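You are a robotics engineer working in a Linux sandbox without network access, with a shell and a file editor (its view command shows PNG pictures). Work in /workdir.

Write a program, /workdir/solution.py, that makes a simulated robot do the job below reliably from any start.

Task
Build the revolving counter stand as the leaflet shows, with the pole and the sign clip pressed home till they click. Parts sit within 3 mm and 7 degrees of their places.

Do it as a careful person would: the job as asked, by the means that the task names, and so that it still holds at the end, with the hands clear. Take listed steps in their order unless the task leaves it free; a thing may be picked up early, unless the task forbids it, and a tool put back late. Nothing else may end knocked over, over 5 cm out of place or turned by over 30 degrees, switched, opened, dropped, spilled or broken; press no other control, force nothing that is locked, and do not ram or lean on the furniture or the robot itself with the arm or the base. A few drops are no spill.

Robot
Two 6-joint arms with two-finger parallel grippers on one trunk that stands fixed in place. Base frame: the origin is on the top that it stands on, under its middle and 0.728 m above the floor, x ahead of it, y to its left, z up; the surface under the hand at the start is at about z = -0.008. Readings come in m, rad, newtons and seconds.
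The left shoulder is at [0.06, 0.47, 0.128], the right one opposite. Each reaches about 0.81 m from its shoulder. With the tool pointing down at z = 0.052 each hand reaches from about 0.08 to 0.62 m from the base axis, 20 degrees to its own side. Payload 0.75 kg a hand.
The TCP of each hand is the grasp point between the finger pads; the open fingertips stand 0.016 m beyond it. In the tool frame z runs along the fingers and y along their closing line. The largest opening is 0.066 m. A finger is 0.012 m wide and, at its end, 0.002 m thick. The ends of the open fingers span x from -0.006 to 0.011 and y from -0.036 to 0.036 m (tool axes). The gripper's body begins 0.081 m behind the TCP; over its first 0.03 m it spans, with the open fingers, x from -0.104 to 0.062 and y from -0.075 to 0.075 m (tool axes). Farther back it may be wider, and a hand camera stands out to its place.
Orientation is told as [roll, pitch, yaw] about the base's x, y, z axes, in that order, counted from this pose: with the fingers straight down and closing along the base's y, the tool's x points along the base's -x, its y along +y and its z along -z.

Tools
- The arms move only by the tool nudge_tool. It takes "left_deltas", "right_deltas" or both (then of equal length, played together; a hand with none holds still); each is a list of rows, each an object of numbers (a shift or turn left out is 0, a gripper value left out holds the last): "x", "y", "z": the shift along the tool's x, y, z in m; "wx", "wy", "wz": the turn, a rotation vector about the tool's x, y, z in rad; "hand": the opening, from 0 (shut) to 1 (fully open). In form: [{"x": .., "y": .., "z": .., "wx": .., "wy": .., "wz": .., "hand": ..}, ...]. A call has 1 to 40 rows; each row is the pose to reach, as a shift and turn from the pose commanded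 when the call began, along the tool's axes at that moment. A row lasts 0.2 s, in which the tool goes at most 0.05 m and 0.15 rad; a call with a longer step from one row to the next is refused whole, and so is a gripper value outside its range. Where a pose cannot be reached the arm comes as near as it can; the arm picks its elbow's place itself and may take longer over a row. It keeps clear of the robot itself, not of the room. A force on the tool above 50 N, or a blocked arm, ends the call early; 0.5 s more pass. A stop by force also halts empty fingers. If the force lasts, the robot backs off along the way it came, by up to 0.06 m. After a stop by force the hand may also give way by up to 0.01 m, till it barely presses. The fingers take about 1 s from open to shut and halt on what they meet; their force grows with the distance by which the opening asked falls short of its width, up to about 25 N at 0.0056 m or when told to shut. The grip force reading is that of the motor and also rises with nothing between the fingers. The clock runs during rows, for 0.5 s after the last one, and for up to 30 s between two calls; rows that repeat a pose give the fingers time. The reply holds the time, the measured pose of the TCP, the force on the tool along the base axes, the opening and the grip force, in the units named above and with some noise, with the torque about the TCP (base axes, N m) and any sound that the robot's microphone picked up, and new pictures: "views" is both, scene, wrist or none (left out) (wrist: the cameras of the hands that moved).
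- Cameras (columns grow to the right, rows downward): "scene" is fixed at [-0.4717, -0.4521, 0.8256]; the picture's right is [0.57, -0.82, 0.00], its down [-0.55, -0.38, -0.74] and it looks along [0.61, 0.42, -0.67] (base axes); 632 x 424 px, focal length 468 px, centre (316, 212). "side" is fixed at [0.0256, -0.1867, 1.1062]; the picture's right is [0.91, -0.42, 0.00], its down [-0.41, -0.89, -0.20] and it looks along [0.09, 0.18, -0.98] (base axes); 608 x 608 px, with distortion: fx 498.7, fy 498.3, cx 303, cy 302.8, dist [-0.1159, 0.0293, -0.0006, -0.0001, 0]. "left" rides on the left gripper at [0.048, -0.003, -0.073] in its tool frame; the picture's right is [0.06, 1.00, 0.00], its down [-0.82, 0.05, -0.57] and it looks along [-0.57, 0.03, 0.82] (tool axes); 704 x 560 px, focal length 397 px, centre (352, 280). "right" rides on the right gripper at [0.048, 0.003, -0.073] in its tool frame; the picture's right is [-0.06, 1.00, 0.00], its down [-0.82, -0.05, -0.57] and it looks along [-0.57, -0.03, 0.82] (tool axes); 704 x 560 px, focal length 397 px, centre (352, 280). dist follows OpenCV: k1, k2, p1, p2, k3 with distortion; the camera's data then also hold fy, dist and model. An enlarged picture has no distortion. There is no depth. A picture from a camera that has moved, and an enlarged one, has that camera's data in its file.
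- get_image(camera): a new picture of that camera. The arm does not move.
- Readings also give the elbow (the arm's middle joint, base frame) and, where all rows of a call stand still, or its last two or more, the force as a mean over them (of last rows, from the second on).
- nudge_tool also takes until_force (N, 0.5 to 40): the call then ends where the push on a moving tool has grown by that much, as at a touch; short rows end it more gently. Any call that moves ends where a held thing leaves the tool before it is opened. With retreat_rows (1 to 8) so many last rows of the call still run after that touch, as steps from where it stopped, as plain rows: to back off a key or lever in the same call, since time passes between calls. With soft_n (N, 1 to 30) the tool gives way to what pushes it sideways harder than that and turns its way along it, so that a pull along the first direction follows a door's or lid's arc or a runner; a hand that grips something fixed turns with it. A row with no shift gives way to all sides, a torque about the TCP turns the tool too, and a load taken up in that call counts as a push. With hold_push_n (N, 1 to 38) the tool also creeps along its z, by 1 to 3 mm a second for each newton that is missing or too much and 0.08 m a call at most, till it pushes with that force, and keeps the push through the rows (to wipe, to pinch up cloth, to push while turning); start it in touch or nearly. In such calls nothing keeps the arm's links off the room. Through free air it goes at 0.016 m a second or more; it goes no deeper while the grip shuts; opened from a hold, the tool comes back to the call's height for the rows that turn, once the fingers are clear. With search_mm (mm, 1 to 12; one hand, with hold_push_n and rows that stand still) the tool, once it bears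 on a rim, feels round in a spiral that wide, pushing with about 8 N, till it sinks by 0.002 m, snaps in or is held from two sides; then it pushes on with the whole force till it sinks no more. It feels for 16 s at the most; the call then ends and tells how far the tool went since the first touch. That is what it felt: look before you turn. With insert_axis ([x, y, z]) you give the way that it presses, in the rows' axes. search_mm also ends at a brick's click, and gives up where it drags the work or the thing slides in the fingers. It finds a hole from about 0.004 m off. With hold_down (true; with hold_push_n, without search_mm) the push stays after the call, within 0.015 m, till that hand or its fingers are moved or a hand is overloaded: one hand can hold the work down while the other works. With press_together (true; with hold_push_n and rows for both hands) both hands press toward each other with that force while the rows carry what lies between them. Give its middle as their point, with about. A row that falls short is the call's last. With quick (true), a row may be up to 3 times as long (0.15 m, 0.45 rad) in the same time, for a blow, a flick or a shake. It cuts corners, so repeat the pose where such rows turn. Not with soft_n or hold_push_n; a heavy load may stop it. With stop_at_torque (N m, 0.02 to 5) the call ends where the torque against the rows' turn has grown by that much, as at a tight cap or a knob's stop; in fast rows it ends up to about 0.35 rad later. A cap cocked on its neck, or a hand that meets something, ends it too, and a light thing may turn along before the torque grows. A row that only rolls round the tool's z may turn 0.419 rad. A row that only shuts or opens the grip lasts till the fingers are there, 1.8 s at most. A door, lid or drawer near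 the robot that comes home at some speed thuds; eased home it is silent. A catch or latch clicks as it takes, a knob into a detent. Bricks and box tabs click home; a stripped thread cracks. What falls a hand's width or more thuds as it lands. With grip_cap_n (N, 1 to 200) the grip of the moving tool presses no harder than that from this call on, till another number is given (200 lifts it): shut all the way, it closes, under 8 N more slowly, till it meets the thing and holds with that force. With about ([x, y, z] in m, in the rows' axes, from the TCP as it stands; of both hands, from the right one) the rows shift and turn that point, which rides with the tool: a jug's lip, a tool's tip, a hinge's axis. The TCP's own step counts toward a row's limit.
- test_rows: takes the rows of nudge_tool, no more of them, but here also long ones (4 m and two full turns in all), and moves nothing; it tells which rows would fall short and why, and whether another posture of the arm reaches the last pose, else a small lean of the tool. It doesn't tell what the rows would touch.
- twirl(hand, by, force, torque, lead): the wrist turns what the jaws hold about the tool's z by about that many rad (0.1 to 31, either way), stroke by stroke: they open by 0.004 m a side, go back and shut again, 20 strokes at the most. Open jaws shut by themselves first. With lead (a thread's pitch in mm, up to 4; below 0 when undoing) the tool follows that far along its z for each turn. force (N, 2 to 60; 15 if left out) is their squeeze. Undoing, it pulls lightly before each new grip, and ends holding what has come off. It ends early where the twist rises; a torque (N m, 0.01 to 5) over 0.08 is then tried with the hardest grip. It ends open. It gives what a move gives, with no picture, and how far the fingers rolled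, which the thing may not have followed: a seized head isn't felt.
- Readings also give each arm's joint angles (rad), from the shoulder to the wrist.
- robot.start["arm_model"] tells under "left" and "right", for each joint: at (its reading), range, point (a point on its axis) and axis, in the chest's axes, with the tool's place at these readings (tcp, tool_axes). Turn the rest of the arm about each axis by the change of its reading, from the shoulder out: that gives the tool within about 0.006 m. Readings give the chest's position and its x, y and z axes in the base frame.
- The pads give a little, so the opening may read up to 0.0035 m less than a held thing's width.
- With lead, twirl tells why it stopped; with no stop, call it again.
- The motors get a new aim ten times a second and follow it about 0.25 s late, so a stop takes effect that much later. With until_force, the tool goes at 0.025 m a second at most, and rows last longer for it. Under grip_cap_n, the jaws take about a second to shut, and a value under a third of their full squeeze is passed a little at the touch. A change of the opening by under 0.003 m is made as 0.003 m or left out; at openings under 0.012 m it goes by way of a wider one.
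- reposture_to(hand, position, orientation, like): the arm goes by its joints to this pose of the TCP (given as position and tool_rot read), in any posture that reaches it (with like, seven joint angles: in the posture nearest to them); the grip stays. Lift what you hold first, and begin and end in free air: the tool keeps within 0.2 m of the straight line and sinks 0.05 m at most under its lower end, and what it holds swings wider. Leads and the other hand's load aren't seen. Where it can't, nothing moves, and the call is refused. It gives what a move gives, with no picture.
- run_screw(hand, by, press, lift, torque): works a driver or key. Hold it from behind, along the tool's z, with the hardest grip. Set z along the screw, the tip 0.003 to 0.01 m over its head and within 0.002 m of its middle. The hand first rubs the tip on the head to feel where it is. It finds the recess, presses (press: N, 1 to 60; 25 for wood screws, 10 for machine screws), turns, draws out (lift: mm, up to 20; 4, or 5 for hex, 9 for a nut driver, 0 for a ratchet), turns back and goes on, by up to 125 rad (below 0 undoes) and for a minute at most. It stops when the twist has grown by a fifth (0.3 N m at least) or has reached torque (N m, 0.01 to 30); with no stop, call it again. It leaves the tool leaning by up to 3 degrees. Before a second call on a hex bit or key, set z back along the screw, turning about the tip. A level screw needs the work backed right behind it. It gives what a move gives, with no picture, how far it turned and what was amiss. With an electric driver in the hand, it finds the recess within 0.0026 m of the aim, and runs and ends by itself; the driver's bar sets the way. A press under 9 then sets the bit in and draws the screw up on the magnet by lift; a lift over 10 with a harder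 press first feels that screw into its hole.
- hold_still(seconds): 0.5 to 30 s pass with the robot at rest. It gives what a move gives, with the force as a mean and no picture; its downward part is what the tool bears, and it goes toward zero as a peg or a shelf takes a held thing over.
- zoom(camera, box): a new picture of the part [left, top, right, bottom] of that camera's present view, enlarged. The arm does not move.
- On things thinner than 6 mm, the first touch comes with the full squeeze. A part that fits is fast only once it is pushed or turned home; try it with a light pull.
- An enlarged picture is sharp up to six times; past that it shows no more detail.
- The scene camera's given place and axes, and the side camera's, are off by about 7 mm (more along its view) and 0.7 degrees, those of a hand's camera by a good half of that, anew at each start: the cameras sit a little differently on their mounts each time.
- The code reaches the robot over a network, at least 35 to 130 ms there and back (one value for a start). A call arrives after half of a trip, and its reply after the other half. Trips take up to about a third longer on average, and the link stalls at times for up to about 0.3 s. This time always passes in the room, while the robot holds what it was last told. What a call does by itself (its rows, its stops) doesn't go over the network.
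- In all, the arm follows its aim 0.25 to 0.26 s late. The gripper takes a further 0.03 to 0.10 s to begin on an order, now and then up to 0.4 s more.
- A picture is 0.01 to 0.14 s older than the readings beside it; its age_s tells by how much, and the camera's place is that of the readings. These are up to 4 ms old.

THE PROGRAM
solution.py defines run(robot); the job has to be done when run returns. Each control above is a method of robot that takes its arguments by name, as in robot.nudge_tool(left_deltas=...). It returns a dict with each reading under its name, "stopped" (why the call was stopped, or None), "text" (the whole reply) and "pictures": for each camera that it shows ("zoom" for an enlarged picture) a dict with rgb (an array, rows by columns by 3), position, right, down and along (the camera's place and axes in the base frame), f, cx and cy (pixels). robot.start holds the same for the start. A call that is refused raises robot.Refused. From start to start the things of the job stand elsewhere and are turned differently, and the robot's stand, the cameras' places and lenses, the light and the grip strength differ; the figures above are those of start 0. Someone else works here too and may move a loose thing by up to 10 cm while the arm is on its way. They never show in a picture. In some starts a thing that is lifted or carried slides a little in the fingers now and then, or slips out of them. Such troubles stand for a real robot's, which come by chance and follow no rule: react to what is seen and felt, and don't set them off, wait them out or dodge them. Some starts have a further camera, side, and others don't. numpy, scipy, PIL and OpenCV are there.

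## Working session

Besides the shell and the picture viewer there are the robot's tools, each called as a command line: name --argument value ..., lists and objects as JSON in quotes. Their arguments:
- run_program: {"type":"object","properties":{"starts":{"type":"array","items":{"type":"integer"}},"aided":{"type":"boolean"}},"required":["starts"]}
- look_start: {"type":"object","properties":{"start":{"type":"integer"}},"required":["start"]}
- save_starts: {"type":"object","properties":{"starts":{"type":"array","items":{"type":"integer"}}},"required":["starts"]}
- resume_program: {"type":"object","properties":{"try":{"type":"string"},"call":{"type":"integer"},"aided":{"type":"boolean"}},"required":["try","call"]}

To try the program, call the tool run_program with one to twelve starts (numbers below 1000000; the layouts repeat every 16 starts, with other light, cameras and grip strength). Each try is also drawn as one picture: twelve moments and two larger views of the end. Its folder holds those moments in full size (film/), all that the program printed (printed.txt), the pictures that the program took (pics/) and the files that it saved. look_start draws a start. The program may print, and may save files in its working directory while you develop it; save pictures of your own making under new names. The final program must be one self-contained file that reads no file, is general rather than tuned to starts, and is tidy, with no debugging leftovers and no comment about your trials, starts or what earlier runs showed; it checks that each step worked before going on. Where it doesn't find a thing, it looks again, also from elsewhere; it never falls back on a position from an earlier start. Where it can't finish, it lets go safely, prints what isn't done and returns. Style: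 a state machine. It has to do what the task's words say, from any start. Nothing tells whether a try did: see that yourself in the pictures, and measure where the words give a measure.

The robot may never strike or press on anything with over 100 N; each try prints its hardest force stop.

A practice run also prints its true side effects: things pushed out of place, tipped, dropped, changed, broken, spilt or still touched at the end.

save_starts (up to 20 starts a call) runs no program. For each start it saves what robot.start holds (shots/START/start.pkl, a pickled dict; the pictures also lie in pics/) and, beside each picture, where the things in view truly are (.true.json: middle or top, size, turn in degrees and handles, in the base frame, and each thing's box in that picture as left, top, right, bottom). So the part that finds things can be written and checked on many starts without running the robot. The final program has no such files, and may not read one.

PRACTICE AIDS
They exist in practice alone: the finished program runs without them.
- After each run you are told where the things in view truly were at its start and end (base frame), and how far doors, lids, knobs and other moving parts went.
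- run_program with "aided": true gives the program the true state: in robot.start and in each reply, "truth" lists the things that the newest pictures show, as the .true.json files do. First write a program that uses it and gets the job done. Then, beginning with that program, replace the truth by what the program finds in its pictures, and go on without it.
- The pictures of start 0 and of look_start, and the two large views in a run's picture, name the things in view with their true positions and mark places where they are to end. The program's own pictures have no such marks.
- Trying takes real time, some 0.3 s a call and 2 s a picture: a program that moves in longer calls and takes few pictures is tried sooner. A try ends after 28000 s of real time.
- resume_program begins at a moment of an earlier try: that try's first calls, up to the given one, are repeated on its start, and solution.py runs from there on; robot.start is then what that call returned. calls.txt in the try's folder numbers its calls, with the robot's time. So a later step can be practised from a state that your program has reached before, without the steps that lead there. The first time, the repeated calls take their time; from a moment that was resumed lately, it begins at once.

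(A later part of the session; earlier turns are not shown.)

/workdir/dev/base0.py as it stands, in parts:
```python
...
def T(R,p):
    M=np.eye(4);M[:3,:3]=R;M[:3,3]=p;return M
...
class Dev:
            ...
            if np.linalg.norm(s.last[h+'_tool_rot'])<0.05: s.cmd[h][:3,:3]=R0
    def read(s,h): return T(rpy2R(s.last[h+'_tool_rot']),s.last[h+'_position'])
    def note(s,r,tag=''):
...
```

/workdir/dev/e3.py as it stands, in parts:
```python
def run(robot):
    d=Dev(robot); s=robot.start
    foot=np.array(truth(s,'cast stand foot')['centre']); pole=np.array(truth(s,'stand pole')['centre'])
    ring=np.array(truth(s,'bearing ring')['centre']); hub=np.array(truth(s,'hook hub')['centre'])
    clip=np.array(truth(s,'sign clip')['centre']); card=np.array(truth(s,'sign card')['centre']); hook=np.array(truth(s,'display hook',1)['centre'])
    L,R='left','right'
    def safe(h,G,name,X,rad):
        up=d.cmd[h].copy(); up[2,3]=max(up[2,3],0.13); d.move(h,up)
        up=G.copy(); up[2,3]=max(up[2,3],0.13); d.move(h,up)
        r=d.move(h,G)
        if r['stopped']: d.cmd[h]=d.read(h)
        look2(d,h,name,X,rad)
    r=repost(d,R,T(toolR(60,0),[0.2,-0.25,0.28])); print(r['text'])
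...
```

View /workdir/dev/m.png

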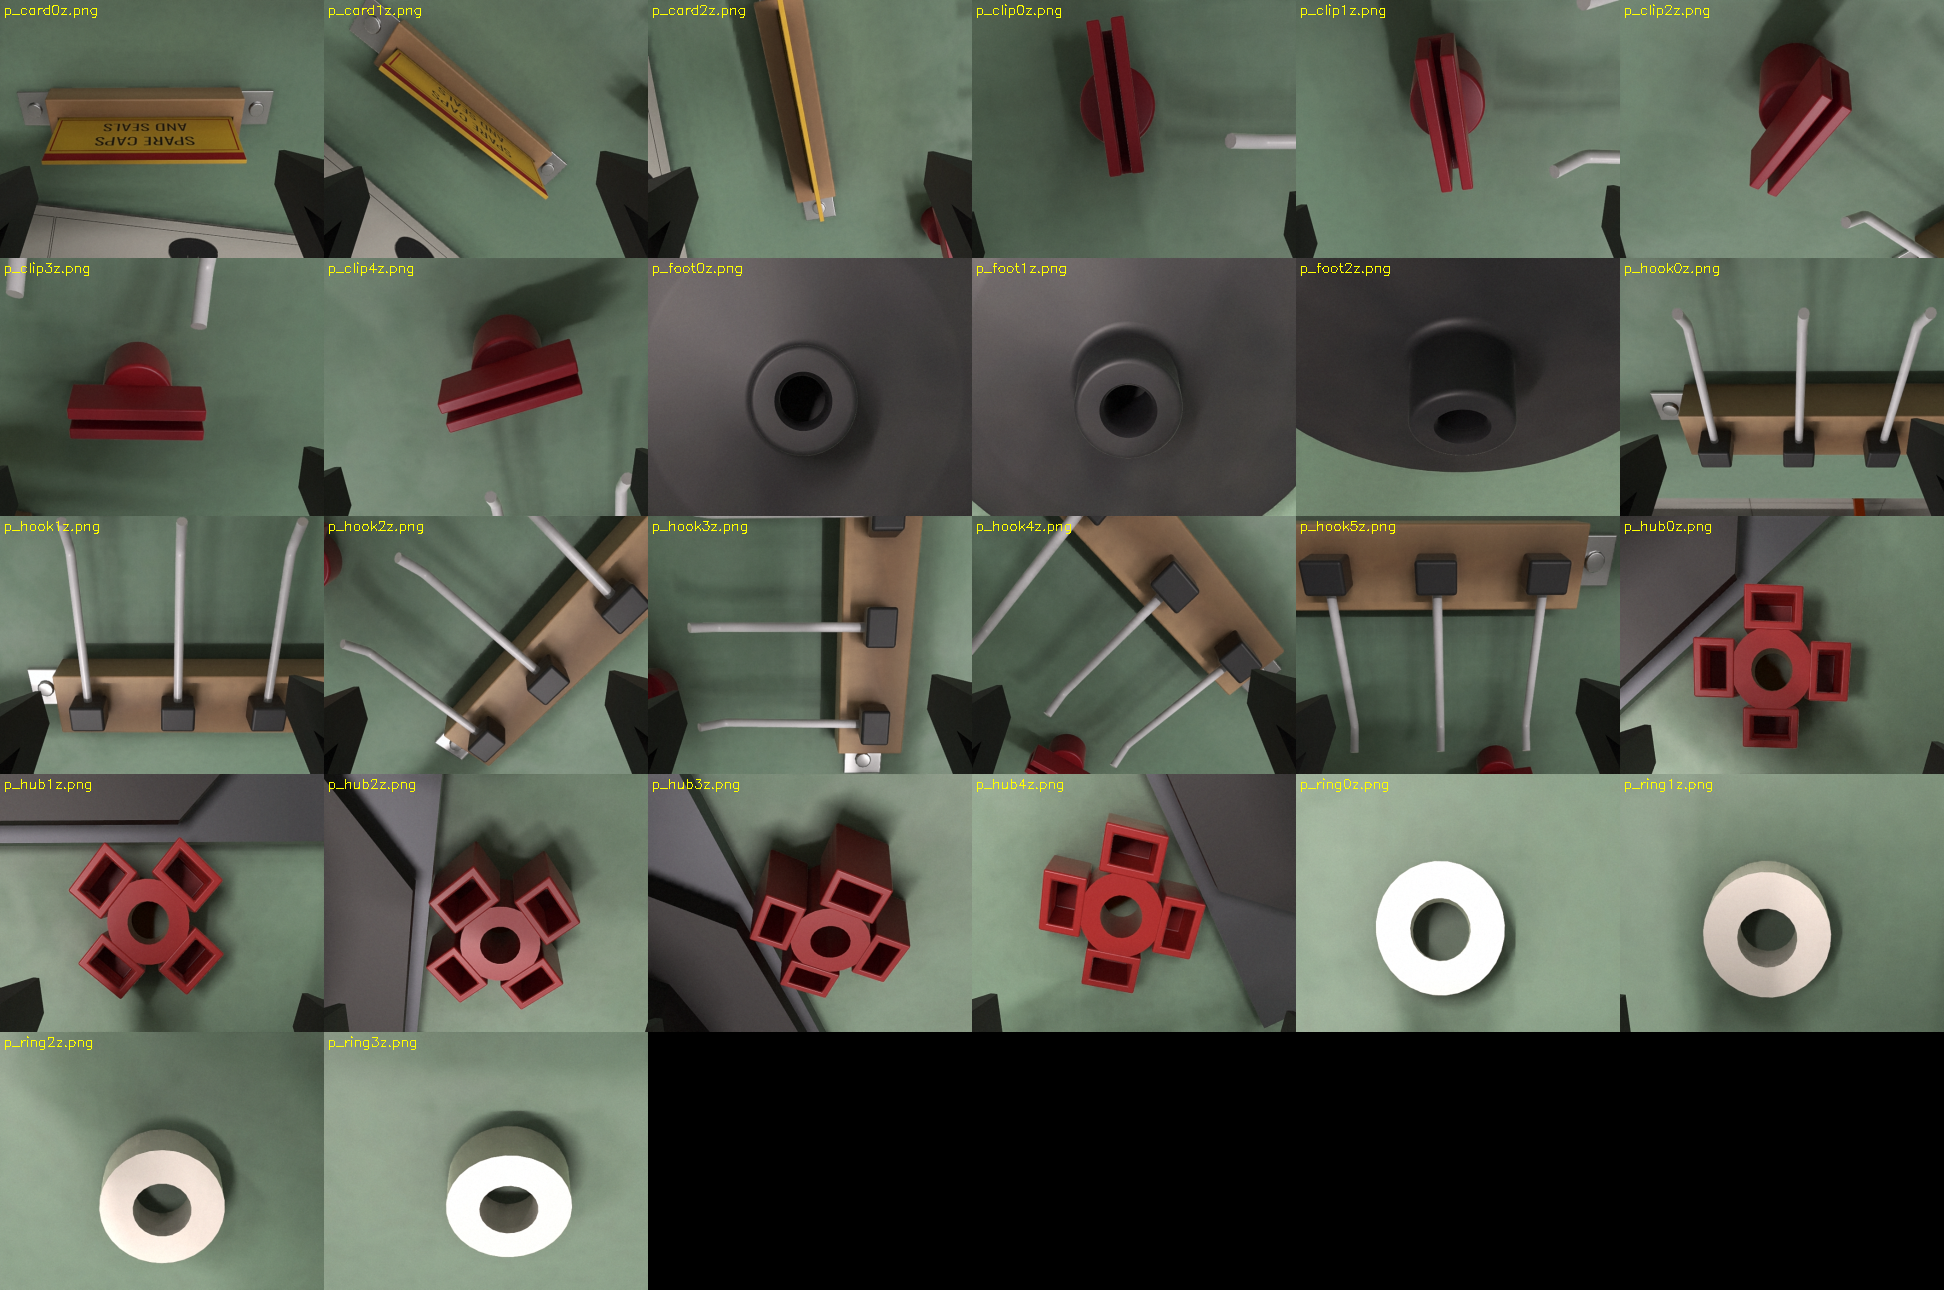

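```bash
mkdir -p /workdir/dev/src; cd /workdir/dev/src; cat > s00_head.py <<'E'
"""Build the revolving counter stand: pole, bearing ring, hub, four hooks, sign clip and sign card."""

import cv2
import numpy as np
from scipy.spatial.transform import Rotation

MM = 0.001
DEG = np.pi / 180
EX, EY, EZ = np.eye(3)
TOOL_DOWN = np.diag([-1.0, 1.0, -1.0])


# ---------------------------------------------------------------- geometry

def unit(v):
    return v / (np.linalg.norm(v, axis=-1, keepdims=True) + 1e-12)


def rot(vector):
    return cv2.Rodrigues(np.asarray(vector, float))[0]


def rotvec(matrix):
    return Rotation.from_matrix(matrix).as_rotvec()


def frame(rotation=None, position=(0, 0, 0)):
    pose = np.eye(4)
    if rotation is not None:
        pose[:3, :3] = rotation
    pose[:3, 3] = position
    return pose


def upright(position, yaw=0.0):
    return frame(rot(EZ * yaw), position)


def inv(pose):
    return frame(pose[:3, :3].T, -pose[:3, :3].T @ pose[:3, 3])


def apply(pose, points):
    return np.asarray(points) @ pose[:3, :3].T + pose[:3, 3]


def shifted(pose, shift):
    return frame(pose[:3, :3], pose[:3, 3] + shift)


def stepped(pose, step):
    """The pose shifted by step[:3] and turned about its own origin by step[3:], both in the parent's axes."""
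    return frame(rot(step[3:6]) @ pose[:3, :3], pose[:3, 3] + step[:3])


def gap(pose, origin):
    """The step that takes origin to pose."""
    return np.r_[pose[:3, 3] - origin[:3, 3], rotvec(pose[:3, :3] @ origin[:3, :3].T)]


def wrap(angle, period=2 * np.pi):
    return (angle + period / 2) % period - period / 2


def heading(vector):
    return float(np.arctan2(vector[1], vector[0]))


def flat(angle):
    return np.array([np.cos(angle), np.sin(angle), 0.0])


def angle_between(a, b):
    return float(np.arctan2(np.linalg.norm(np.cross(a, b)), np.dot(a, b)))


def turn_onto(a, b):
    """The smallest rotation that takes direction a to direction b."""
    return rot(unit(np.cross(a, b)) * angle_between(a, b))


def tool_axes(azimuth, tilt):
    """Fingers closing level, pointing down and leaning by tilt toward the azimuth."""
    return rot(EZ * azimuth) @ rot(-EY * tilt) @ TOOL_DOWN


def spread(shift, turn):
    """A covariance of a step from its standard deviations."""
    return np.diag(np.r_[np.ones(3) * shift, np.ones(3) * turn] ** 2)


def turned_spread(cov, rotation):
    both = np.kron(np.eye(2), rotation)
    return both @ cov @ both.T
E
cat > s10_shape.py <<'E'


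# ---------------------------------------------------------------- shapes as edge models

PLAIN, RED, WHITE, DARK, YELLOW, WOOD = range(6)


class Shape:
    """Sampled edges with rounded corners, and the convex solids that can hide them. Built in millimetres."""

    def __init__(self):
        self.samples = np.zeros((0, 16))
        self.solids = []

    def add(self, centres, tangent, first, second, radius, side, colour, weight):
        block = np.zeros((len(centres), 16))
        block[:, 0:3], block[:, 3:6], block[:, 6:9], block[:, 9:12] = centres * MM, tangent, first, second
        block[:, 12:] = radius * MM, side, colour, weight
        self.samples = np.vstack([self.samples, block])

    @staticmethod
    def stations(a, b, pitch):
        a, b = np.array(a, float), np.array(b, float)
        count = max(2, int(np.linalg.norm(b - a) / pitch))
        return a + np.outer((np.arange(count) + 0.5) / count, b - a), unit(b - a)

    def edge(self, a, b, first, second, fillet, colour, pitch=2.0, weight=1.0):
        """A straight edge between two faces with the given outward normals."""
        centres, tangent = self.stations(a, b, pitch)
        centres = centres - fillet * (first + second) / (1 + first @ second)
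        self.add(centres, tangent, first, second, fillet, 0, colour, weight)

    def circle(self, radius, z, first, second, fillet, colour, count=36, weight=1.0):
        """A round edge about z between two faces whose normals are given as (outward, upward)."""
        angle = (np.arange(count) + 0.5) * 2 * np.pi / count
        out = np.c_[np.cos(angle), np.sin(angle), np.zeros(count)]
        first, second = unit(out * first[0] + EZ * first[1]), unit(out * second[0] + EZ * second[1])
        centres = out * radius + EZ * z - fillet * (first + second) / (1 + first[0] @ second[0])
        self.add(centres, np.cross(EZ, out), first, second, fillet, 0, colour, weight)

    def rod(self, a, b, radius, colour, pitch=2.0, weight=1.0):
        centres, tangent = self.stations(a, b, pitch)
        for side in (-1, 1):
            self.add(centres, tangent, 0, 0, radius, side, colour, weight)
        self.prism(a, b, radius)

    def prism(self, a, b, radius):
        a, b = np.array(a, float), np.array(b, float)
        axis = unit(b - a)
        across = unit(np.cross(axis, [0.3, 0.9, 0.1]))
        normals = np.array([rot(axis * k * np.pi / 6) @ across for k in range(12)])
        offsets = np.r_[normals @ a + radius * 0.96 - 0.15, axis @ b - 0.25, -axis @ a - 0.25]
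        self.solids.append((np.vstack([normals, axis, -axis]), offsets * MM))

    def block(self, low, high, inset=0.0):
        self.solids.append((np.vstack([np.eye(3), -np.eye(3)]), (np.r_[high, -np.array(low, float)] - inset) * MM))

    def box(self, low, high, fillet, colour, pitch=2.0, skip=(), weight=1.0):
        """A box; skip names faces, as (axis, sign), whose edges do not show."""
        bounds = {-1: np.array(low, float), 1: np.array(high, float)}
        for k in range(3):
            i, j = (k + 1) % 3, (k + 2) % 3
            for si in (-1, 1):
                for sj in (-1, 1):
                    if (i, si) in skip or (j, sj) in skip:
                        continue
                    a = np.zeros(3)
                    a[i], a[j] = bounds[si][i], bounds[sj][j]
                    b = a.copy()
                    a[k], b[k] = low[k] + fillet, high[k] - fillet
                    if b[k] - a[k] > 2.0:
                        self.edge(a, b, np.eye(3)[i] * si, np.eye(3)[j] * sj, fillet, colour, pitch, weight)
        self.block(low, high, 0.2 + 0.35 * fillet)

    def mouth(self, low, high, z, fillet, colour, pitch=2.0):
        """The rim of a rectangular hole in a face that looks up."""
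        (x0, y0), (x1, y1) = low, high
        for a, b, inward in (((x0, y0 + 1), (x0, y1 - 1), EX), ((x1, y0 + 1), (x1, y1 - 1), -EX),
                             ((x0 + 1, y0), (x1 - 1, y0), EY), ((x0 + 1, y1), (x1 - 1, y1), -EY)):
            self.edge((*a, z), (*b, z), EZ, inward, fillet, colour, pitch)

    def join(self, other, pose=np.eye(4)):
        """Add another shape at a pose whose position is in metres at nominal size."""
        block = other.samples.copy()
        block[:, 0:3] = apply(pose, block[:, 0:3])
        for k in (3, 6, 9):
            block[:, k:k + 3] = block[:, k:k + 3] @ pose[:3, :3].T
        self.samples = np.vstack([self.samples, block])
        self.solids += moved_solids(other.solids, pose)
        return self

    def outline(self, eye):
        """Points, tangents and outward normals of the edges seen from eye, which are on, and which are rims."""
        s = self.samples
        centre, tangent, first, second, radius, side = s[:, :3], s[:, 3:6], s[:, 6:9], s[:, 9:12], s[:, 12], s[:, 13]
        ray = centre - eye
        square = ray - tangent * np.sum(ray * tangent, 1, keepdims=True)
        sine = np.minimum(radius / (np.linalg.norm(square, axis=1) + 1e-9), 0.9)[:, None]
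        square = unit(square)
        across = np.cross(tangent, square)
        sign = np.where(side != 0, side, np.sign(np.sum(across * (first + second), 1)))[:, None]
        grazing = sign * across * np.sqrt(1 - sine ** 2) - sine * square
        facing = np.c_[-np.sum(first * square, 1), -np.sum(second * square, 1)]
        rim = (side != 0) | (facing.min(1) < 0.08)
        on = ((side != 0) | (facing.max(1) > 0.02)) & (np.abs(np.sum(unit(ray) * tangent, 1)) < 0.985)
        normal = np.where(rim[:, None], grazing, unit(first + second))
        return centre + normal * radius[:, None], tangent, normal, on, rim


def moved_solids(solids, pose, scale=1.0):
    result = []
    for normals, offsets in solids:
        normals = normals @ pose[:3, :3].T
        result.append((normals, offsets * scale + normals @ pose[:3, 3]))
    return result


def hidden(points, eye, solids):
    """Which points have one of the convex solids between them and the eye."""
    result = np.zeros(len(points), bool)
    for normals, offsets in solids:
        room = offsets - points @ normals.T
        rate = (eye - points) @ normals.T
        reach = room / np.where(np.abs(rate) < 1e-12, 1e-12, rate)
        enter = np.where(rate < 0, reach, 0).max(1)
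        leave = np.where(rate >= 0, reach, 1).min(1)
        result |= np.maximum(enter, 0) < np.minimum(leave, 1)
    return result
E
cat > s30_vision.py <<'E'


# ---------------------------------------------------------------- fitting shapes to pictures

def ramp(x, low, high):
    return np.clip((x - low) / (high - low), 0, 1)


def colour_fit(rgb):
    """How well colours agree with each of the paints, from 0 to 1, along a new last axis."""
    r, g, b = rgb[..., 0] + 8, rgb[..., 1] + 8, rgb[..., 2] + 8
    top = np.maximum(np.maximum(r, g), b)
    low = np.minimum(np.minimum(r, g), b)
    return np.stack([np.ones_like(r),
                     ramp(r / g, 1.35, 1.7),
                     ramp(top, 50, 110) * ramp(low / top, 0.55, 0.75),
                     ramp(-top, -135, -90) * ramp(low / top, 0.55, 0.72),
                     ramp(r / b, 1.5, 2.1),
                     ramp(r / b, 1.2, 1.5)], -1)


class View:
    """A picture and its lens; pose is the camera's place as the robot reads it."""

    def __init__(self, picture):
        self.rgb = picture["rgb"]
        self.focal = np.array([picture["f"], picture.get("fy", picture["f"])], float)
        self.centre = np.array([picture["cx"], picture["cy"]], float) - 0.5
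        self.dist = picture.get("dist")
        u, _, v = np.linalg.svd(np.array([picture["right"], picture["down"], picture["along"]], float).T)
        self.pose = frame(u @ v, picture["position"])
        self.size = np.array(self.rgb.shape[1::-1])
        self.smooth = cv2.GaussianBlur(self.rgb.astype(np.float32), (0, 0), 0.8)

    def project(self, points):
        xy = points[..., :2] / np.maximum(points[..., 2:], 1e-4)
        if self.dist is not None:
            r2 = np.minimum(np.sum(xy ** 2, -1, keepdims=True), 1.5)
            xy = xy * (1 + self.dist[0] * r2 + self.dist[1] * r2 ** 2)
        return xy * self.focal + self.centre

    def ray(self, pixel):
        seen = (np.asarray(pixel, float) - self.centre) / self.focal
        xy = seen
        for _ in range(5 if self.dist is not None else 0):
            r2 = np.sum(xy ** 2, -1, keepdims=True)
            xy = seen / (1 + self.dist[0] * r2 + self.dist[1] * r2 ** 2)
        return np.concatenate([xy, np.ones(xy.shape[:-1] + (1,))], -1)

    def holds(self, pixels, margin=4):
        return np.all((pixels > margin) & (pixels < self.size - 1 - margin), -1)

    def sample(self, pixels, image=None):
        grid = pixels.reshape(len(pixels), -1, 2).astype(np.float32)
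        image = self.smooth if image is None else image
        values = cv2.remap(image, grid[..., 0], grid[..., 1], cv2.INTER_LINEAR, borderMode=cv2.BORDER_REPLICATE)
        return values.reshape(pixels.shape[:-1] + (-1,))


class Trace:
    """The visible edge samples of a shape at a pose in the camera's frame, and how they move with that pose."""

    def __init__(self, view, shape, pose, scale, blockers=()):
        eye = inv(pose)[:3, 3] / scale
        points, tangent, normal, on, rim = shape.outline(eye)
        placed = apply(pose, points * scale)
        on &= placed[:, 2] > 0.02
        self.expected = int(on.sum())
        on &= view.holds(view.project(placed))
        index = np.flatnonzero(on)
        index = index[~hidden(points[index], eye, shape.solids)]
        index = index[~hidden(placed[index], np.zeros(3), blockers)]
        self.index, self.points, self.rim = index, placed[index], rim[index]
        self.colour, self.weight = shape.samples[index, 14].astype(int), shape.samples[index, 15]
        self.pixels = view.project(self.points)
        along = unit(view.project(self.points + tangent[index] @ pose[:3, :3].T * 1e-5) - self.pixels)
        outward = view.project(self.points + normal[index] @ pose[:3, :3].T * 1e-5) - self.pixels
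        across = np.c_[-along[:, 1], along[:, 0]]
        self.along = along
        self.across = across * np.where(np.sum(across * outward, 1) < 0, -1, 1)[:, None]
        shift = np.stack([view.project(self.points + axis * 1e-6) - self.pixels for axis in np.eye(3)], -1) / 1e-6
        self.motion = np.concatenate([shift, np.cross((self.points - pose[:3, 3])[:, None], shift)], -1)
        self.slope = np.einsum("ni,nij->nj", self.across, self.motion)
        self.pixel_size = self.points[:, 2] / view.focal[0]
        self.blur = np.hypot(0.45, np.where(self.rim, 0.03 * MM, 0.03 * MM + 0.35 * shape.samples[index, 12])
                             / self.pixel_size)

    def edges(self, view, reach):
        """The offsets of the few best edges across each sample within reach pixels, and their strengths."""
        steps = np.arange(-reach - 3, reach + 4)
        span = np.clip(0.45 * MM / self.pixel_size, 0.7, 3.0)[:, None, None] * np.arange(-2, 3)[:, None]
        grid = (self.pixels[:, None, None] + steps[:, None, None] * self.across[:, None, None]
                + (span * self.along[:, None])[:, None])
        profile = view.sample(grid).mean(2)
        paint = np.take_along_axis(colour_fit(profile), self.colour[:, None, None], 2)[..., 0]
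        level = np.log(profile + 25)
        change = level[:, 2:] - level[:, :-2]
        grey = change.mean(2)
        strength = np.sqrt(grey ** 2 + 2.0 * np.sum((change - grey[..., None]) ** 2, 2))
        left, middle, right = strength[:, 1:-3], strength[:, 2:-2], strength[:, 3:-1]
        peak = (middle >= left) & (middle > right) & view.holds(grid[:, 3:-3, 2], 1)
        fine = 0.5 * (left - right) / np.minimum(left - 2 * middle + right, -1e-9)
        inside = np.maximum(paint[:, :-6], paint[:, 1:-5])
        value = np.where(peak, middle * (0.25 + 0.75 * inside), 0)
        best = np.argsort(-value, 1)[:, :5]
        offset = np.take_along_axis(steps[3:-3] + np.clip(fine, -0.5, 0.5), best, 1)
        return offset, np.take_along_axis(value, best, 1)


class Fit:
    """A pose in the camera's frame, what the edges alone tell about it, and the share of the edges that were found."""

    def __init__(self, pose, info=None, cov=None, share=0.0, count=0, pull=None):
        self.pose, self.info, self.cov, self.share, self.count, self.pull = pose, info, cov, share, count, pull


EDGE_FLOOR = 0.035


def refine(views, shape, pose, scale, prior, prior_cov, blockers=(), windows=(6, 4, 2.5, 1.5, 1.5)):
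    """Draw the shape's edges onto the picture's edges, in ever narrower windows (pixels)."""
    prior_info = np.linalg.inv(prior_cov)
    result = Fit(pose)
    for window in windows:
        parts = []
        for view in views:
            trace = Trace(view, shape, pose, scale, blockers)
            if len(trace.index):
                width = np.maximum(window, 2.2 * trace.blur)
                offset, value = trace.edges(view, int(2.5 * width.max()) + 1)
                parts.append((trace.slope, offset, value, trace.blur, width, trace.weight))
        if not parts or sum(len(p[0]) for p in parts) < 8:
            return Fit(pose)
        slope, offset, value, blur, width, weight = (np.concatenate(column) for column in zip(*parts))
        sure = ramp(value, 0.5 * EDGE_FLOOR, 2.5 * EDGE_FLOOR)
        start, step = gap(pose, prior), np.zeros(6)
        for narrowing in (1.0, 1.0, 0.8, 0.6, 0.5):
            miss = offset - (slope @ step)[:, None]
            scope = np.maximum(width * narrowing, 2.0 * blur)
            near = np.exp(-0.5 * (miss / scope[:, None]) ** 2)
            pick = np.argmax(np.sqrt(value) * near, 1)[:, None]
            miss, near, found = (np.take_along_axis(a, pick, 1)[:, 0] for a in (miss, near, sure))
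            trust = weight * found * near / (blur ** 2 + (0.25 * scope) ** 2)
            info = slope.T @ (slope * trust[:, None])
            pull = slope.T @ (trust * miss)
            change = np.linalg.solve(info + prior_info, pull - prior_info @ (start + step))
            step += change
        pose = stepped(pose, step)
        agree = found * np.exp(-0.5 * (miss / (2.2 * blur)) ** 2)
        result = Fit(pose, info, np.linalg.inv(info + prior_info), float(agree @ weight / weight.sum()),
                     len(weight), pull - info @ change)
    return result


def edge_maps(view, shrink, colours):
    """Edge strength by direction, and the fit of the paints, in a picture shrunk by a factor."""
    small = cv2.resize(view.smooth, None, fx=1 / shrink, fy=1 / shrink, interpolation=cv2.INTER_AREA)
    level = np.log(small + 25)
    grey = level.mean(2, keepdims=True)
    level = np.concatenate([grey, 1.4 * (level - grey)], 2)
    dx, dy = cv2.Sobel(level, cv2.CV_32F, 1, 0, scale=0.25), cv2.Sobel(level, cv2.CV_32F, 0, 1, scale=0.25)
    xx, yy, xy = np.sum(dx * dx, 2), np.sum(dy * dy, 2), np.sum(dx * dy, 2)
    size = np.sqrt(xx + yy)
    direction = 0.5 * np.arctan2(2 * xy, xx - yy)
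    strength = size ** 2 / (size ** 2 + (2.5 * EDGE_FLOOR) ** 2)
    maps = [cv2.GaussianBlur(strength * np.maximum(np.cos(2 * direction - k * np.pi / 4), 0) ** 2, (0, 0), 0.9)
            for k in range(8)]
    return np.array(maps), np.moveaxis(colour_fit(small), -1, 0)


def search(view, shape, guess, scale, cov, blockers=(), keep=3):
    """The few poses around a guess at which the shape's edges best overlie the picture's."""
    trace = Trace(view, shape, guess, scale, blockers)
    if len(trace.index) < 8:
        return []
    root = np.linalg.cholesky(cov)
    chosen = np.unique(np.linspace(0, len(trace.index) - 1, 140).astype(int))
    motion = trace.motion[chosen] @ root
    doubt = np.sqrt(np.mean(np.sum(motion ** 2, (1, 2))) / 2)
    shrink = float(np.clip(doubt / 5, 1, max(1, np.ptp(trace.pixels, axis=0).max() / 45)))
    maps, paints = edge_maps(view, shrink, trace.colour)
    across, weight = trace.across[chosen], trace.weight[chosen] * np.where(trace.rim[chosen], 1, 0.6)
    bins = np.round(np.arctan2(across[:, 1], across[:, 0]) * 8 / np.pi).astype(int) % 8
    limit = np.array(maps.shape[:0:-1]) - 1
    home = (trace.pixels[chosen] + 0.5) / shrink - 0.5
    motion = motion / shrink

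    def score(draws):
        spots = home + (draws @ motion.reshape(-1, 6).T).reshape(len(draws), -1, 2)
        at = np.clip(np.round(spots).astype(int), 0, limit)
        inner = np.clip(np.round(spots - 1.2 * across).astype(int), 0, limit)
        value = maps[bins, at[..., 1], at[..., 0]]
        value = value * (0.3 + 0.7 * paints[trace.colour[chosen], inner[..., 1], inner[..., 0]])
        return value @ weight / weight.sum() - 0.002 * np.sum(draws ** 2, 1)

    effect = np.einsum("nij,nik->jk", motion, motion) / len(chosen)
    sizes, axes = np.linalg.eigh(effect)
    sizes = np.sqrt(np.maximum(sizes, 1e-9))
    random = np.random.default_rng(1)
    draws = np.vstack([np.zeros(6), 1.3 * random.standard_normal((5000, 6))])
    for width, count in ((2.0, 40), (1.2, 24), (0.7, 12), (0.4, 8), (0, keep)):
        order, leaders = np.argsort(-score(draws)), []
        pool = draws[order[:600]]
        while len(pool) and len(leaders) < count:
            leaders.append(pool[0])
            pool = pool[np.linalg.norm((pool - pool[0]) @ axes * sizes, axis=1) > 2.0]
        leaders = np.array(leaders)
        jitter = random.standard_normal((len(leaders), 2000 // count, 6)) * np.minimum(width / sizes, 0.7)
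        draws = np.vstack([leaders, (leaders[:, None] + jitter @ axes.T).reshape(-1, 6)])
    return [(stepped(guess, root @ draw), shrink) for draw in leaders]


def locate(views, shape, guess, scale, cov, blockers=()):
    """Search the first view around the guess, then refine on it and on the enlarged views that follow."""
    best = Fit(guess)
    for pose, shrink in search(views[0], shape, guess, scale, cov, blockers):
        windows = [w for w in (2.5 * shrink, 1.5 * shrink, shrink) if w > 2] + [2, 1.5]
        fit = refine(views[:1], shape, pose, scale, guess, cov, blockers, windows)
        if fit.share > best.share:
            best = fit
    if len(views) > 1 and best.share > 0:
        best = refine(views[1:], shape, best.pose, scale, guess, cov, blockers, (4, 2.5, 1.5, 1.5))
    return best
E
cd ..; cat > dims.py <<'E'
import sys,glob,pickle,json
src=''.join(open(f).read() for f in ['src/s00_head.py','src/s10_shape.py','src/s30_vision.py']); exec(src)
np.set_printoptions(precision=4, suppress=True, linewidth=200)
UP,DOWN,OUT,IN=(0,1),(0,-1),(1,0),(-1,0)
def ring(d):
    s=Shape()
    s.circle(d['R'],d['h'],UP,OUT,0,WHITE); s.circle(d['R'],0,DOWN,OUT,0,WHITE); s.circle(d['r'],d['h'],UP,IN,0,WHITE,24)
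    s.rod((0,0,0),(0,0,d['h']),d['R'],WHITE); return s
def hub(d):
    s=Shape(); h=d['h']
    s.circle(d['R'],h,UP,OUT,0,RED,24); s.circle(d['R'],0,DOWN,OUT,0,RED,24); s.circle(d['r'],h,UP,IN,0,RED,24); s.prism((0,0,0),(0,0,h),d['R'])
    p=Shape(); p.box((d['x0'],-d['w'],0),(d['x1'],d['w'],d['hp']),d['f'],RED,skip=[(0,-1)]); p.mouth((d['i0'],-d['iw']),(d['i1'],d['iw']),d['hp'],d['f'],RED)
    for k in range(4): s.join(p,upright((0,0,0),k*np.pi/2))
    return s
def clip(d):
    s=Shape()
    s.circle(d['R'],d['hc'],UP,OUT,d['fc'],RED); s.circle(d['R'],0,DOWN,OUT,d['fc'],RED); s.rod((0,0,0),(0,0,d['hc']),d['R'],RED)
    s.box((-d['l'],d['g'],d['z0']),(d['l'],d['w'],d['h']),d['f'],RED); s.box((-d['l'],-d['w'],d['z0']),(d['l'],-d['g'],d['h']),d['f'],RED)
    return s
def hook(d):
    s=Shape()
    s.box((-d['a'],-d['w'],0),(d['a'],d['w'],d['h']),d['f'],DARK)
    s.rod((d['a']+1,0,d['z0']),(d['x1'],0,d['z1']),d['r'],WHITE,3); s.rod((d['x1'],0,d['z1']),(d['x2'],0,d['z2']),d['r'],WHITE)
    t=unit(np.array([d['x2']-d['x1'],0,d['z2']-d['z1']])); c=Shape(); c.circle(d['r'],0,UP,OUT,0,WHITE,12); s.join(c,frame(turn_onto(EZ,t),np.array([d['x2'],0,d['z2']])*MM))
    return s
def foot(d):
    s=Shape()
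    s.circle(d['R'],d['h0'],(0.2,1),OUT,d['f'],DARK,72); s.circle(d['R'],0,DOWN,OUT,0,DARK,72); s.prism((0,0,0),(0,0,d['h0']),d['R'])
    s.circle(d['r'],d['h'],UP,IN,0.3,DARK,36); s.circle(d['B'],d['h'],UP,OUT,1.2,DARK,36); s.rod((0,0,26),(0,0,d['h']),d['B'],DARK)
    return s
def card(d):
    s=Shape(); s.box((-d['l'],-d['t'],0),(d['l'],d['t'],d['h']),0.2,YELLOW,3,skip=[(2,-1)])
    for y in(-1,1): s.edge((-d['l']+2,y*d['t'],d['s']),(d['l']-2,y*d['t'],d['s']),EY*y,EY*y,0,YELLOW,3)
    s.block((-70,-10,-5),(70,10,13))
    return s
def draw(view,shape,pose,scale,im=None,blockers=(),col=(0,255,255)):
    im=view.rgb[...,::-1].copy() if im is None else im
    t=Trace(view,shape,pose,scale,blockers)
    for u,r in zip(t.pixels,t.rim): cv2.circle(im,(int(u[0]*16),int(u[1]*16)),22,col if r else (255,255,0),-1,cv2.LINE_AA,4)
    return im
def tile(ims,cols,sc=1):
    ims=[cv2.resize(i,None,fx=sc,fy=sc,interpolation=cv2.INTER_AREA) for i in ims]
    H=max(i.shape[0] for i in ims);W=max(i.shape[1] for i in ims); S=np.zeros(((len(ims)+cols-1)//cols*H,cols*W,3),np.uint8)
    for k,i in enumerate(ims): S[k//cols*H:k//cols*H+i.shape[0],k%cols*W:k%cols*W+i.shape[1]]=i
    return S
def fitdims(fn,d,free,views,poses,scale,iters=8,windows=(8,6,4,3,2.5,2,1.5,1.5),blockers=None):
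    d=dict(d); poses=list(poses); scales=scale if isinstance(scale,list) else [scale]*len(views)
    for it in range(iters):
        sh=fn(d); n=len(free); H=np.zeros((n+6*len(views),)*2); g=np.zeros(len(H)); shares=[]
        alts=[]
        for k in free:
            for eps in (0.003,-0.003):
                a=fn({**d,k:d[k]+eps})
                if len(a.samples)==len(sh.samples): break
            alts.append((a,eps))
        for vi,v in enumerate(views):
            scale=scales[vi]; bl=blockers[vi] if blockers else ()
            f=refine([v],sh,poses[vi],scale,poses[vi],spread(0.01,0.1),bl,windows=(windows[it],)); poses[vi]=f.pose; shares.append(f.share)
            t=Trace(v,sh,poses[vi],scale,bl); w=np.maximum(windows[it],2.2*t.blur); off,val=t.edges(v,int(2.5*w.max())+1)
            near=np.exp(-0.5*(off/w[:,None])**2); pk=np.argmax(np.sqrt(val)*near,1); r=np.arange(len(pk)); off,val,near=off[r,pk],val[r,pk],near[r,pk]
            tr=ramp(val,0.02,0.09)*near**2/t.blur**2
            J=np.zeros((len(pk),len(H))); J[:,n+6*vi:n+6*vi+6]=t.slope; eye=inv(poses[vi])[:3,3]/scale
            for k,(a,eps) in enumerate(alts):
                J[:,k]=np.clip(np.sum((v.project(apply(poses[vi],a.outline(eye)[0][t.index]*scale))-t.pixels)*t.across,1)/eps,-60,60)
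            H+=J.T@(J*tr[:,None]); g+=J.T@(tr*off)
        H+=np.diag(np.r_[np.ones(n)*1,np.tile([1e4]*3+[100]*3,len(views))]); x=np.linalg.solve(H,g)
        for k,name in enumerate(free): d[name]+=x[k]
        for vi in range(len(views)): poses[vi]=stepped(poses[vi],x[n+6*vi:n+6*vi+6])
    sd=np.sqrt(np.diag(np.linalg.inv(H)))
    print(fn.__name__,{k:(round(float(d[k]),2),round(float(sd[i]),2)) for i,k in enumerate(free)},np.round(shares,2))
    return d,poses
if __name__=='__main__':
  log,pics,start=pickle.load(open('../runs/006_start0/data.pkl','rb')); P={p['name']:p for p in pics}
  S=0.9405; z0=-0.0078; tr={t['name']:t for t in start['truth']}; hk=[t for t in start['truth'] if t['name']=='display hook'][1]
  def at(n): return upright([*tr[n]['centre'][:2],z0],np.radians(tr[n]['yaw']))
  hookpose=upright([hk['centre'][0]-0.0385,hk['centre'][1]+0.0007,0.0155],-0.017)
  jobs={'ring':(ring,dict(R=16,r=7.4,h=12),['r','h'],at('bearing ring'),4),
   'hub':(hub,dict(R=14,r=7.4,h=26,hp=26,x0=14,x1=28.5,w=10,i0=17,i1=25.5,iw=7,f=0.5),['R','r','h','hp','w','i0','i1','iw','f'],at('hook hub'),5),
   'clip':(clip,dict(R=12.5,hc=22,fc=0.8,l=22,g=1.6,w=4.8,z0=22,h=37,f=0.5),['R','hc','fc','l','g','w','z0','f'],at('sign clip'),5),
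   'hook':(hook,dict(a=7,w=9,h=16,f=1.2,r=2.2,z0=8,x1=75,z1=10,x2=89,z2=17),['a','w','h','f','r','z0','x1','z1','z2'],hookpose,6),
   'foot':(foot,dict(R=85,h0=10,f=1.5,r=8.4,B=16,h=50),['h0','f','r','B','h'],at('cast stand foot'),3),
   'card':(card,dict(l=55,t=1.2,h=66,s=56),['t','s'],upright([0.244,-0.26,-0.003],np.radians(-91)),3)}
  ims=[]
  for name in sys.argv[1:]:
    fn,d,free,W,n=jobs[name]; views=[];poses=[]
    for i in range(n):
        v,z=View(P[f'{name}{i}']),View(P[f'{name}{i}z']); g=inv(v.pose)@W
        f=locate([v] if name=='foot' else [v,z],fn(d),g,S,spread(0.006,0.04))
        views.append(v if name=='foot' else z); poses.append(f.pose); print(name,i,round(f.share,2),f.count,end='; ')
    print()
    d,poses=fitdims(fn,d,free,views,poses,S)
    for v,p in zip(views,poses):
        e=gap(W@inv(p),v.pose); print('   cam err mm',(e[:3]*1e3).round(1),'deg',np.degrees(e[3:]).round(1),' seen at',((v.pose@p)[:3,3]*1e3-W[:3,3]*1e3).round(1), 'tilt',np.degrees((v.pose@p)[:2,2]).round(1))
        ims.append(draw(v,fn(d),p,S))
  cv2.imwrite('m.png',tile(ims,4,0.7))
E
time python3 dims.py ring hub clip foot
```

```text
ring 0 0.99 60; ring 1 0.97 85; ring 2 0.99 87; ring 3 0.98 88; 
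ring {'r': (7.42, 0.01), 'h': (11.94, 0.05)} [0.99 0.98 0.99 0.98]
   cam err mm [5.4 1.8 5.1] deg [ 2.1  0.3 -0. ]  seen at [-4.6 -7.5 -5.4] tilt [-0.3  2.1]
   cam err mm [1.6 7.9 3.4] deg [ 0.4 -1.  -0. ]  seen at [-3.9 -8.8 -3.1] tilt [1.  0.4]
   cam err mm [5.  8.5 2.2] deg [ 0.1 -1.   0. ]  seen at [-7.5 -8.8 -1.3] tilt [1.  0.1]
   cam err mm [9.1 6.  0.7] deg [-0.2 -0.6 -0. ]  seen at [-10.4  -5.5   0.2] tilt [ 0.6 -0.2]
hub 0 0.7 172; hub 1 0.68 192; hub 2 0.64 309; hub 3 0.66 303; hub 4 0.65 228; 
hub {'R': (14.89, 0.01), 'r': (7.42, 0.01), 'h': (25.72, 0.05), 'hp': (26.28, 0.05), 'w': (10.41, 0.01), 'i0': (16.72, 0.02), 'i1': (25.55, 0.04), 'iw': (7.43, 0.04), 'f': (0.77, 0.05)} [0.95 0.96 0.86 0.93 0.88]
   cam err mm [7.  4.5 7.6] deg [ 0.2 -0.7 -3.4]  seen at [-9.4 -4.9 -7.7] tilt [0.7 0.2]
   cam err mm [4.8 8.3 6.5] deg [-0.4 -0.4 -3.5]  seen at [-5.3 -7.4 -6.5] tilt [ 0.4 -0.3]
   cam err mm [12.   0.9  2.8] deg [ 0.5 -0.1 -3.4]  seen at [-11.1  -7.2  -2.4] tilt [0.1 0.5]
   cam err mm [10.  -3.   0.4] deg [ 0.1  0.3 -3.4]  seen at [-11.2  -3.9  -1. ] tilt [-0.3  0.1]
   cam err mm [-2.3  6.7  3.7] deg [ 0.5 -1.1 -3.4]  seen at [ 0.2 -6.  -4.3] tilt [1.1 0.6]
clip 0 0.62 156; clip 1 0.63 242; clip 2 0.62 203; clip 3 0.64 181; clip 4 0.62 182; 
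clip {'R': (12.36, 0.05), 'hc': (19.33, 0.17), 'fc': (0.6, 0.15), 'l': (21.81, 0.11), 'g': (1.52, 0.01), 'w': (5.42, 0.03), 'z0': (19.49, 0.08), 'f': (0.82, 0.05)} [0.88 0.8  0.9  0.92 0.89]
   cam err mm [-2.4  2.8  3.7] deg [1.4 1.3 1.9]  seen at [ 5.9 -7.3 -3.1] tilt [-1.3  1.4]
   cam err mm [-1.6  1.6  3.5] deg [ 1.4 -0.1  2. ]  seen at [ 3.6 -5.6 -5. ] tilt [0.1 1.4]
   cam err mm [1.8 1.9 2.5] deg [ 1.8 -1.   1.5]  seen at [-2.3 -4.7 -3.8] tilt [1.  1.8]
   cam err mm [-7.5  2.5  4. ] deg [ 1.  -0.1  2.2]  seen at [ 7.4 -8.  -4.2] tilt [0.1 1. ]
   cam err mm [0.8 4.2 3.7] deg [1.8 0.2 1.7]  seen at [ 0.1 -7.2 -4.2] tilt [-0.2  1.8]
foot 0 0.81 108; foot 1 0.79 161; foot 2 0.61 189; 
foot {'h0': (12.18, 0.32), 'f': (2.75, 0.5), 'r': (8.97, 0.05), 'B': (17.28, 0.03), 'h': (48.44, 0.24)} [0.93 0.88 0.88]
   cam err mm [-0.5  4.1  5.1] deg [ 0.5 -0.3  0. ]  seen at [-1.  -6.4 -5.1] tilt [0.3 0.5]
   cam err mm [-4.6  5.9  2.5] deg [ 0.6 -1.2 -0. ]  seen at [-0.8 -8.5 -2.2] tilt [1.2 0.6]
   cam err mm [-9.3  6.1 -2.2] deg [ 1.  -2.1  0. ]  seen at [ 2.  -9.4  3.3] tilt [2.1 1. ]
real	0m3.851s
user	0m5.807s
sys	0m0.252s
```

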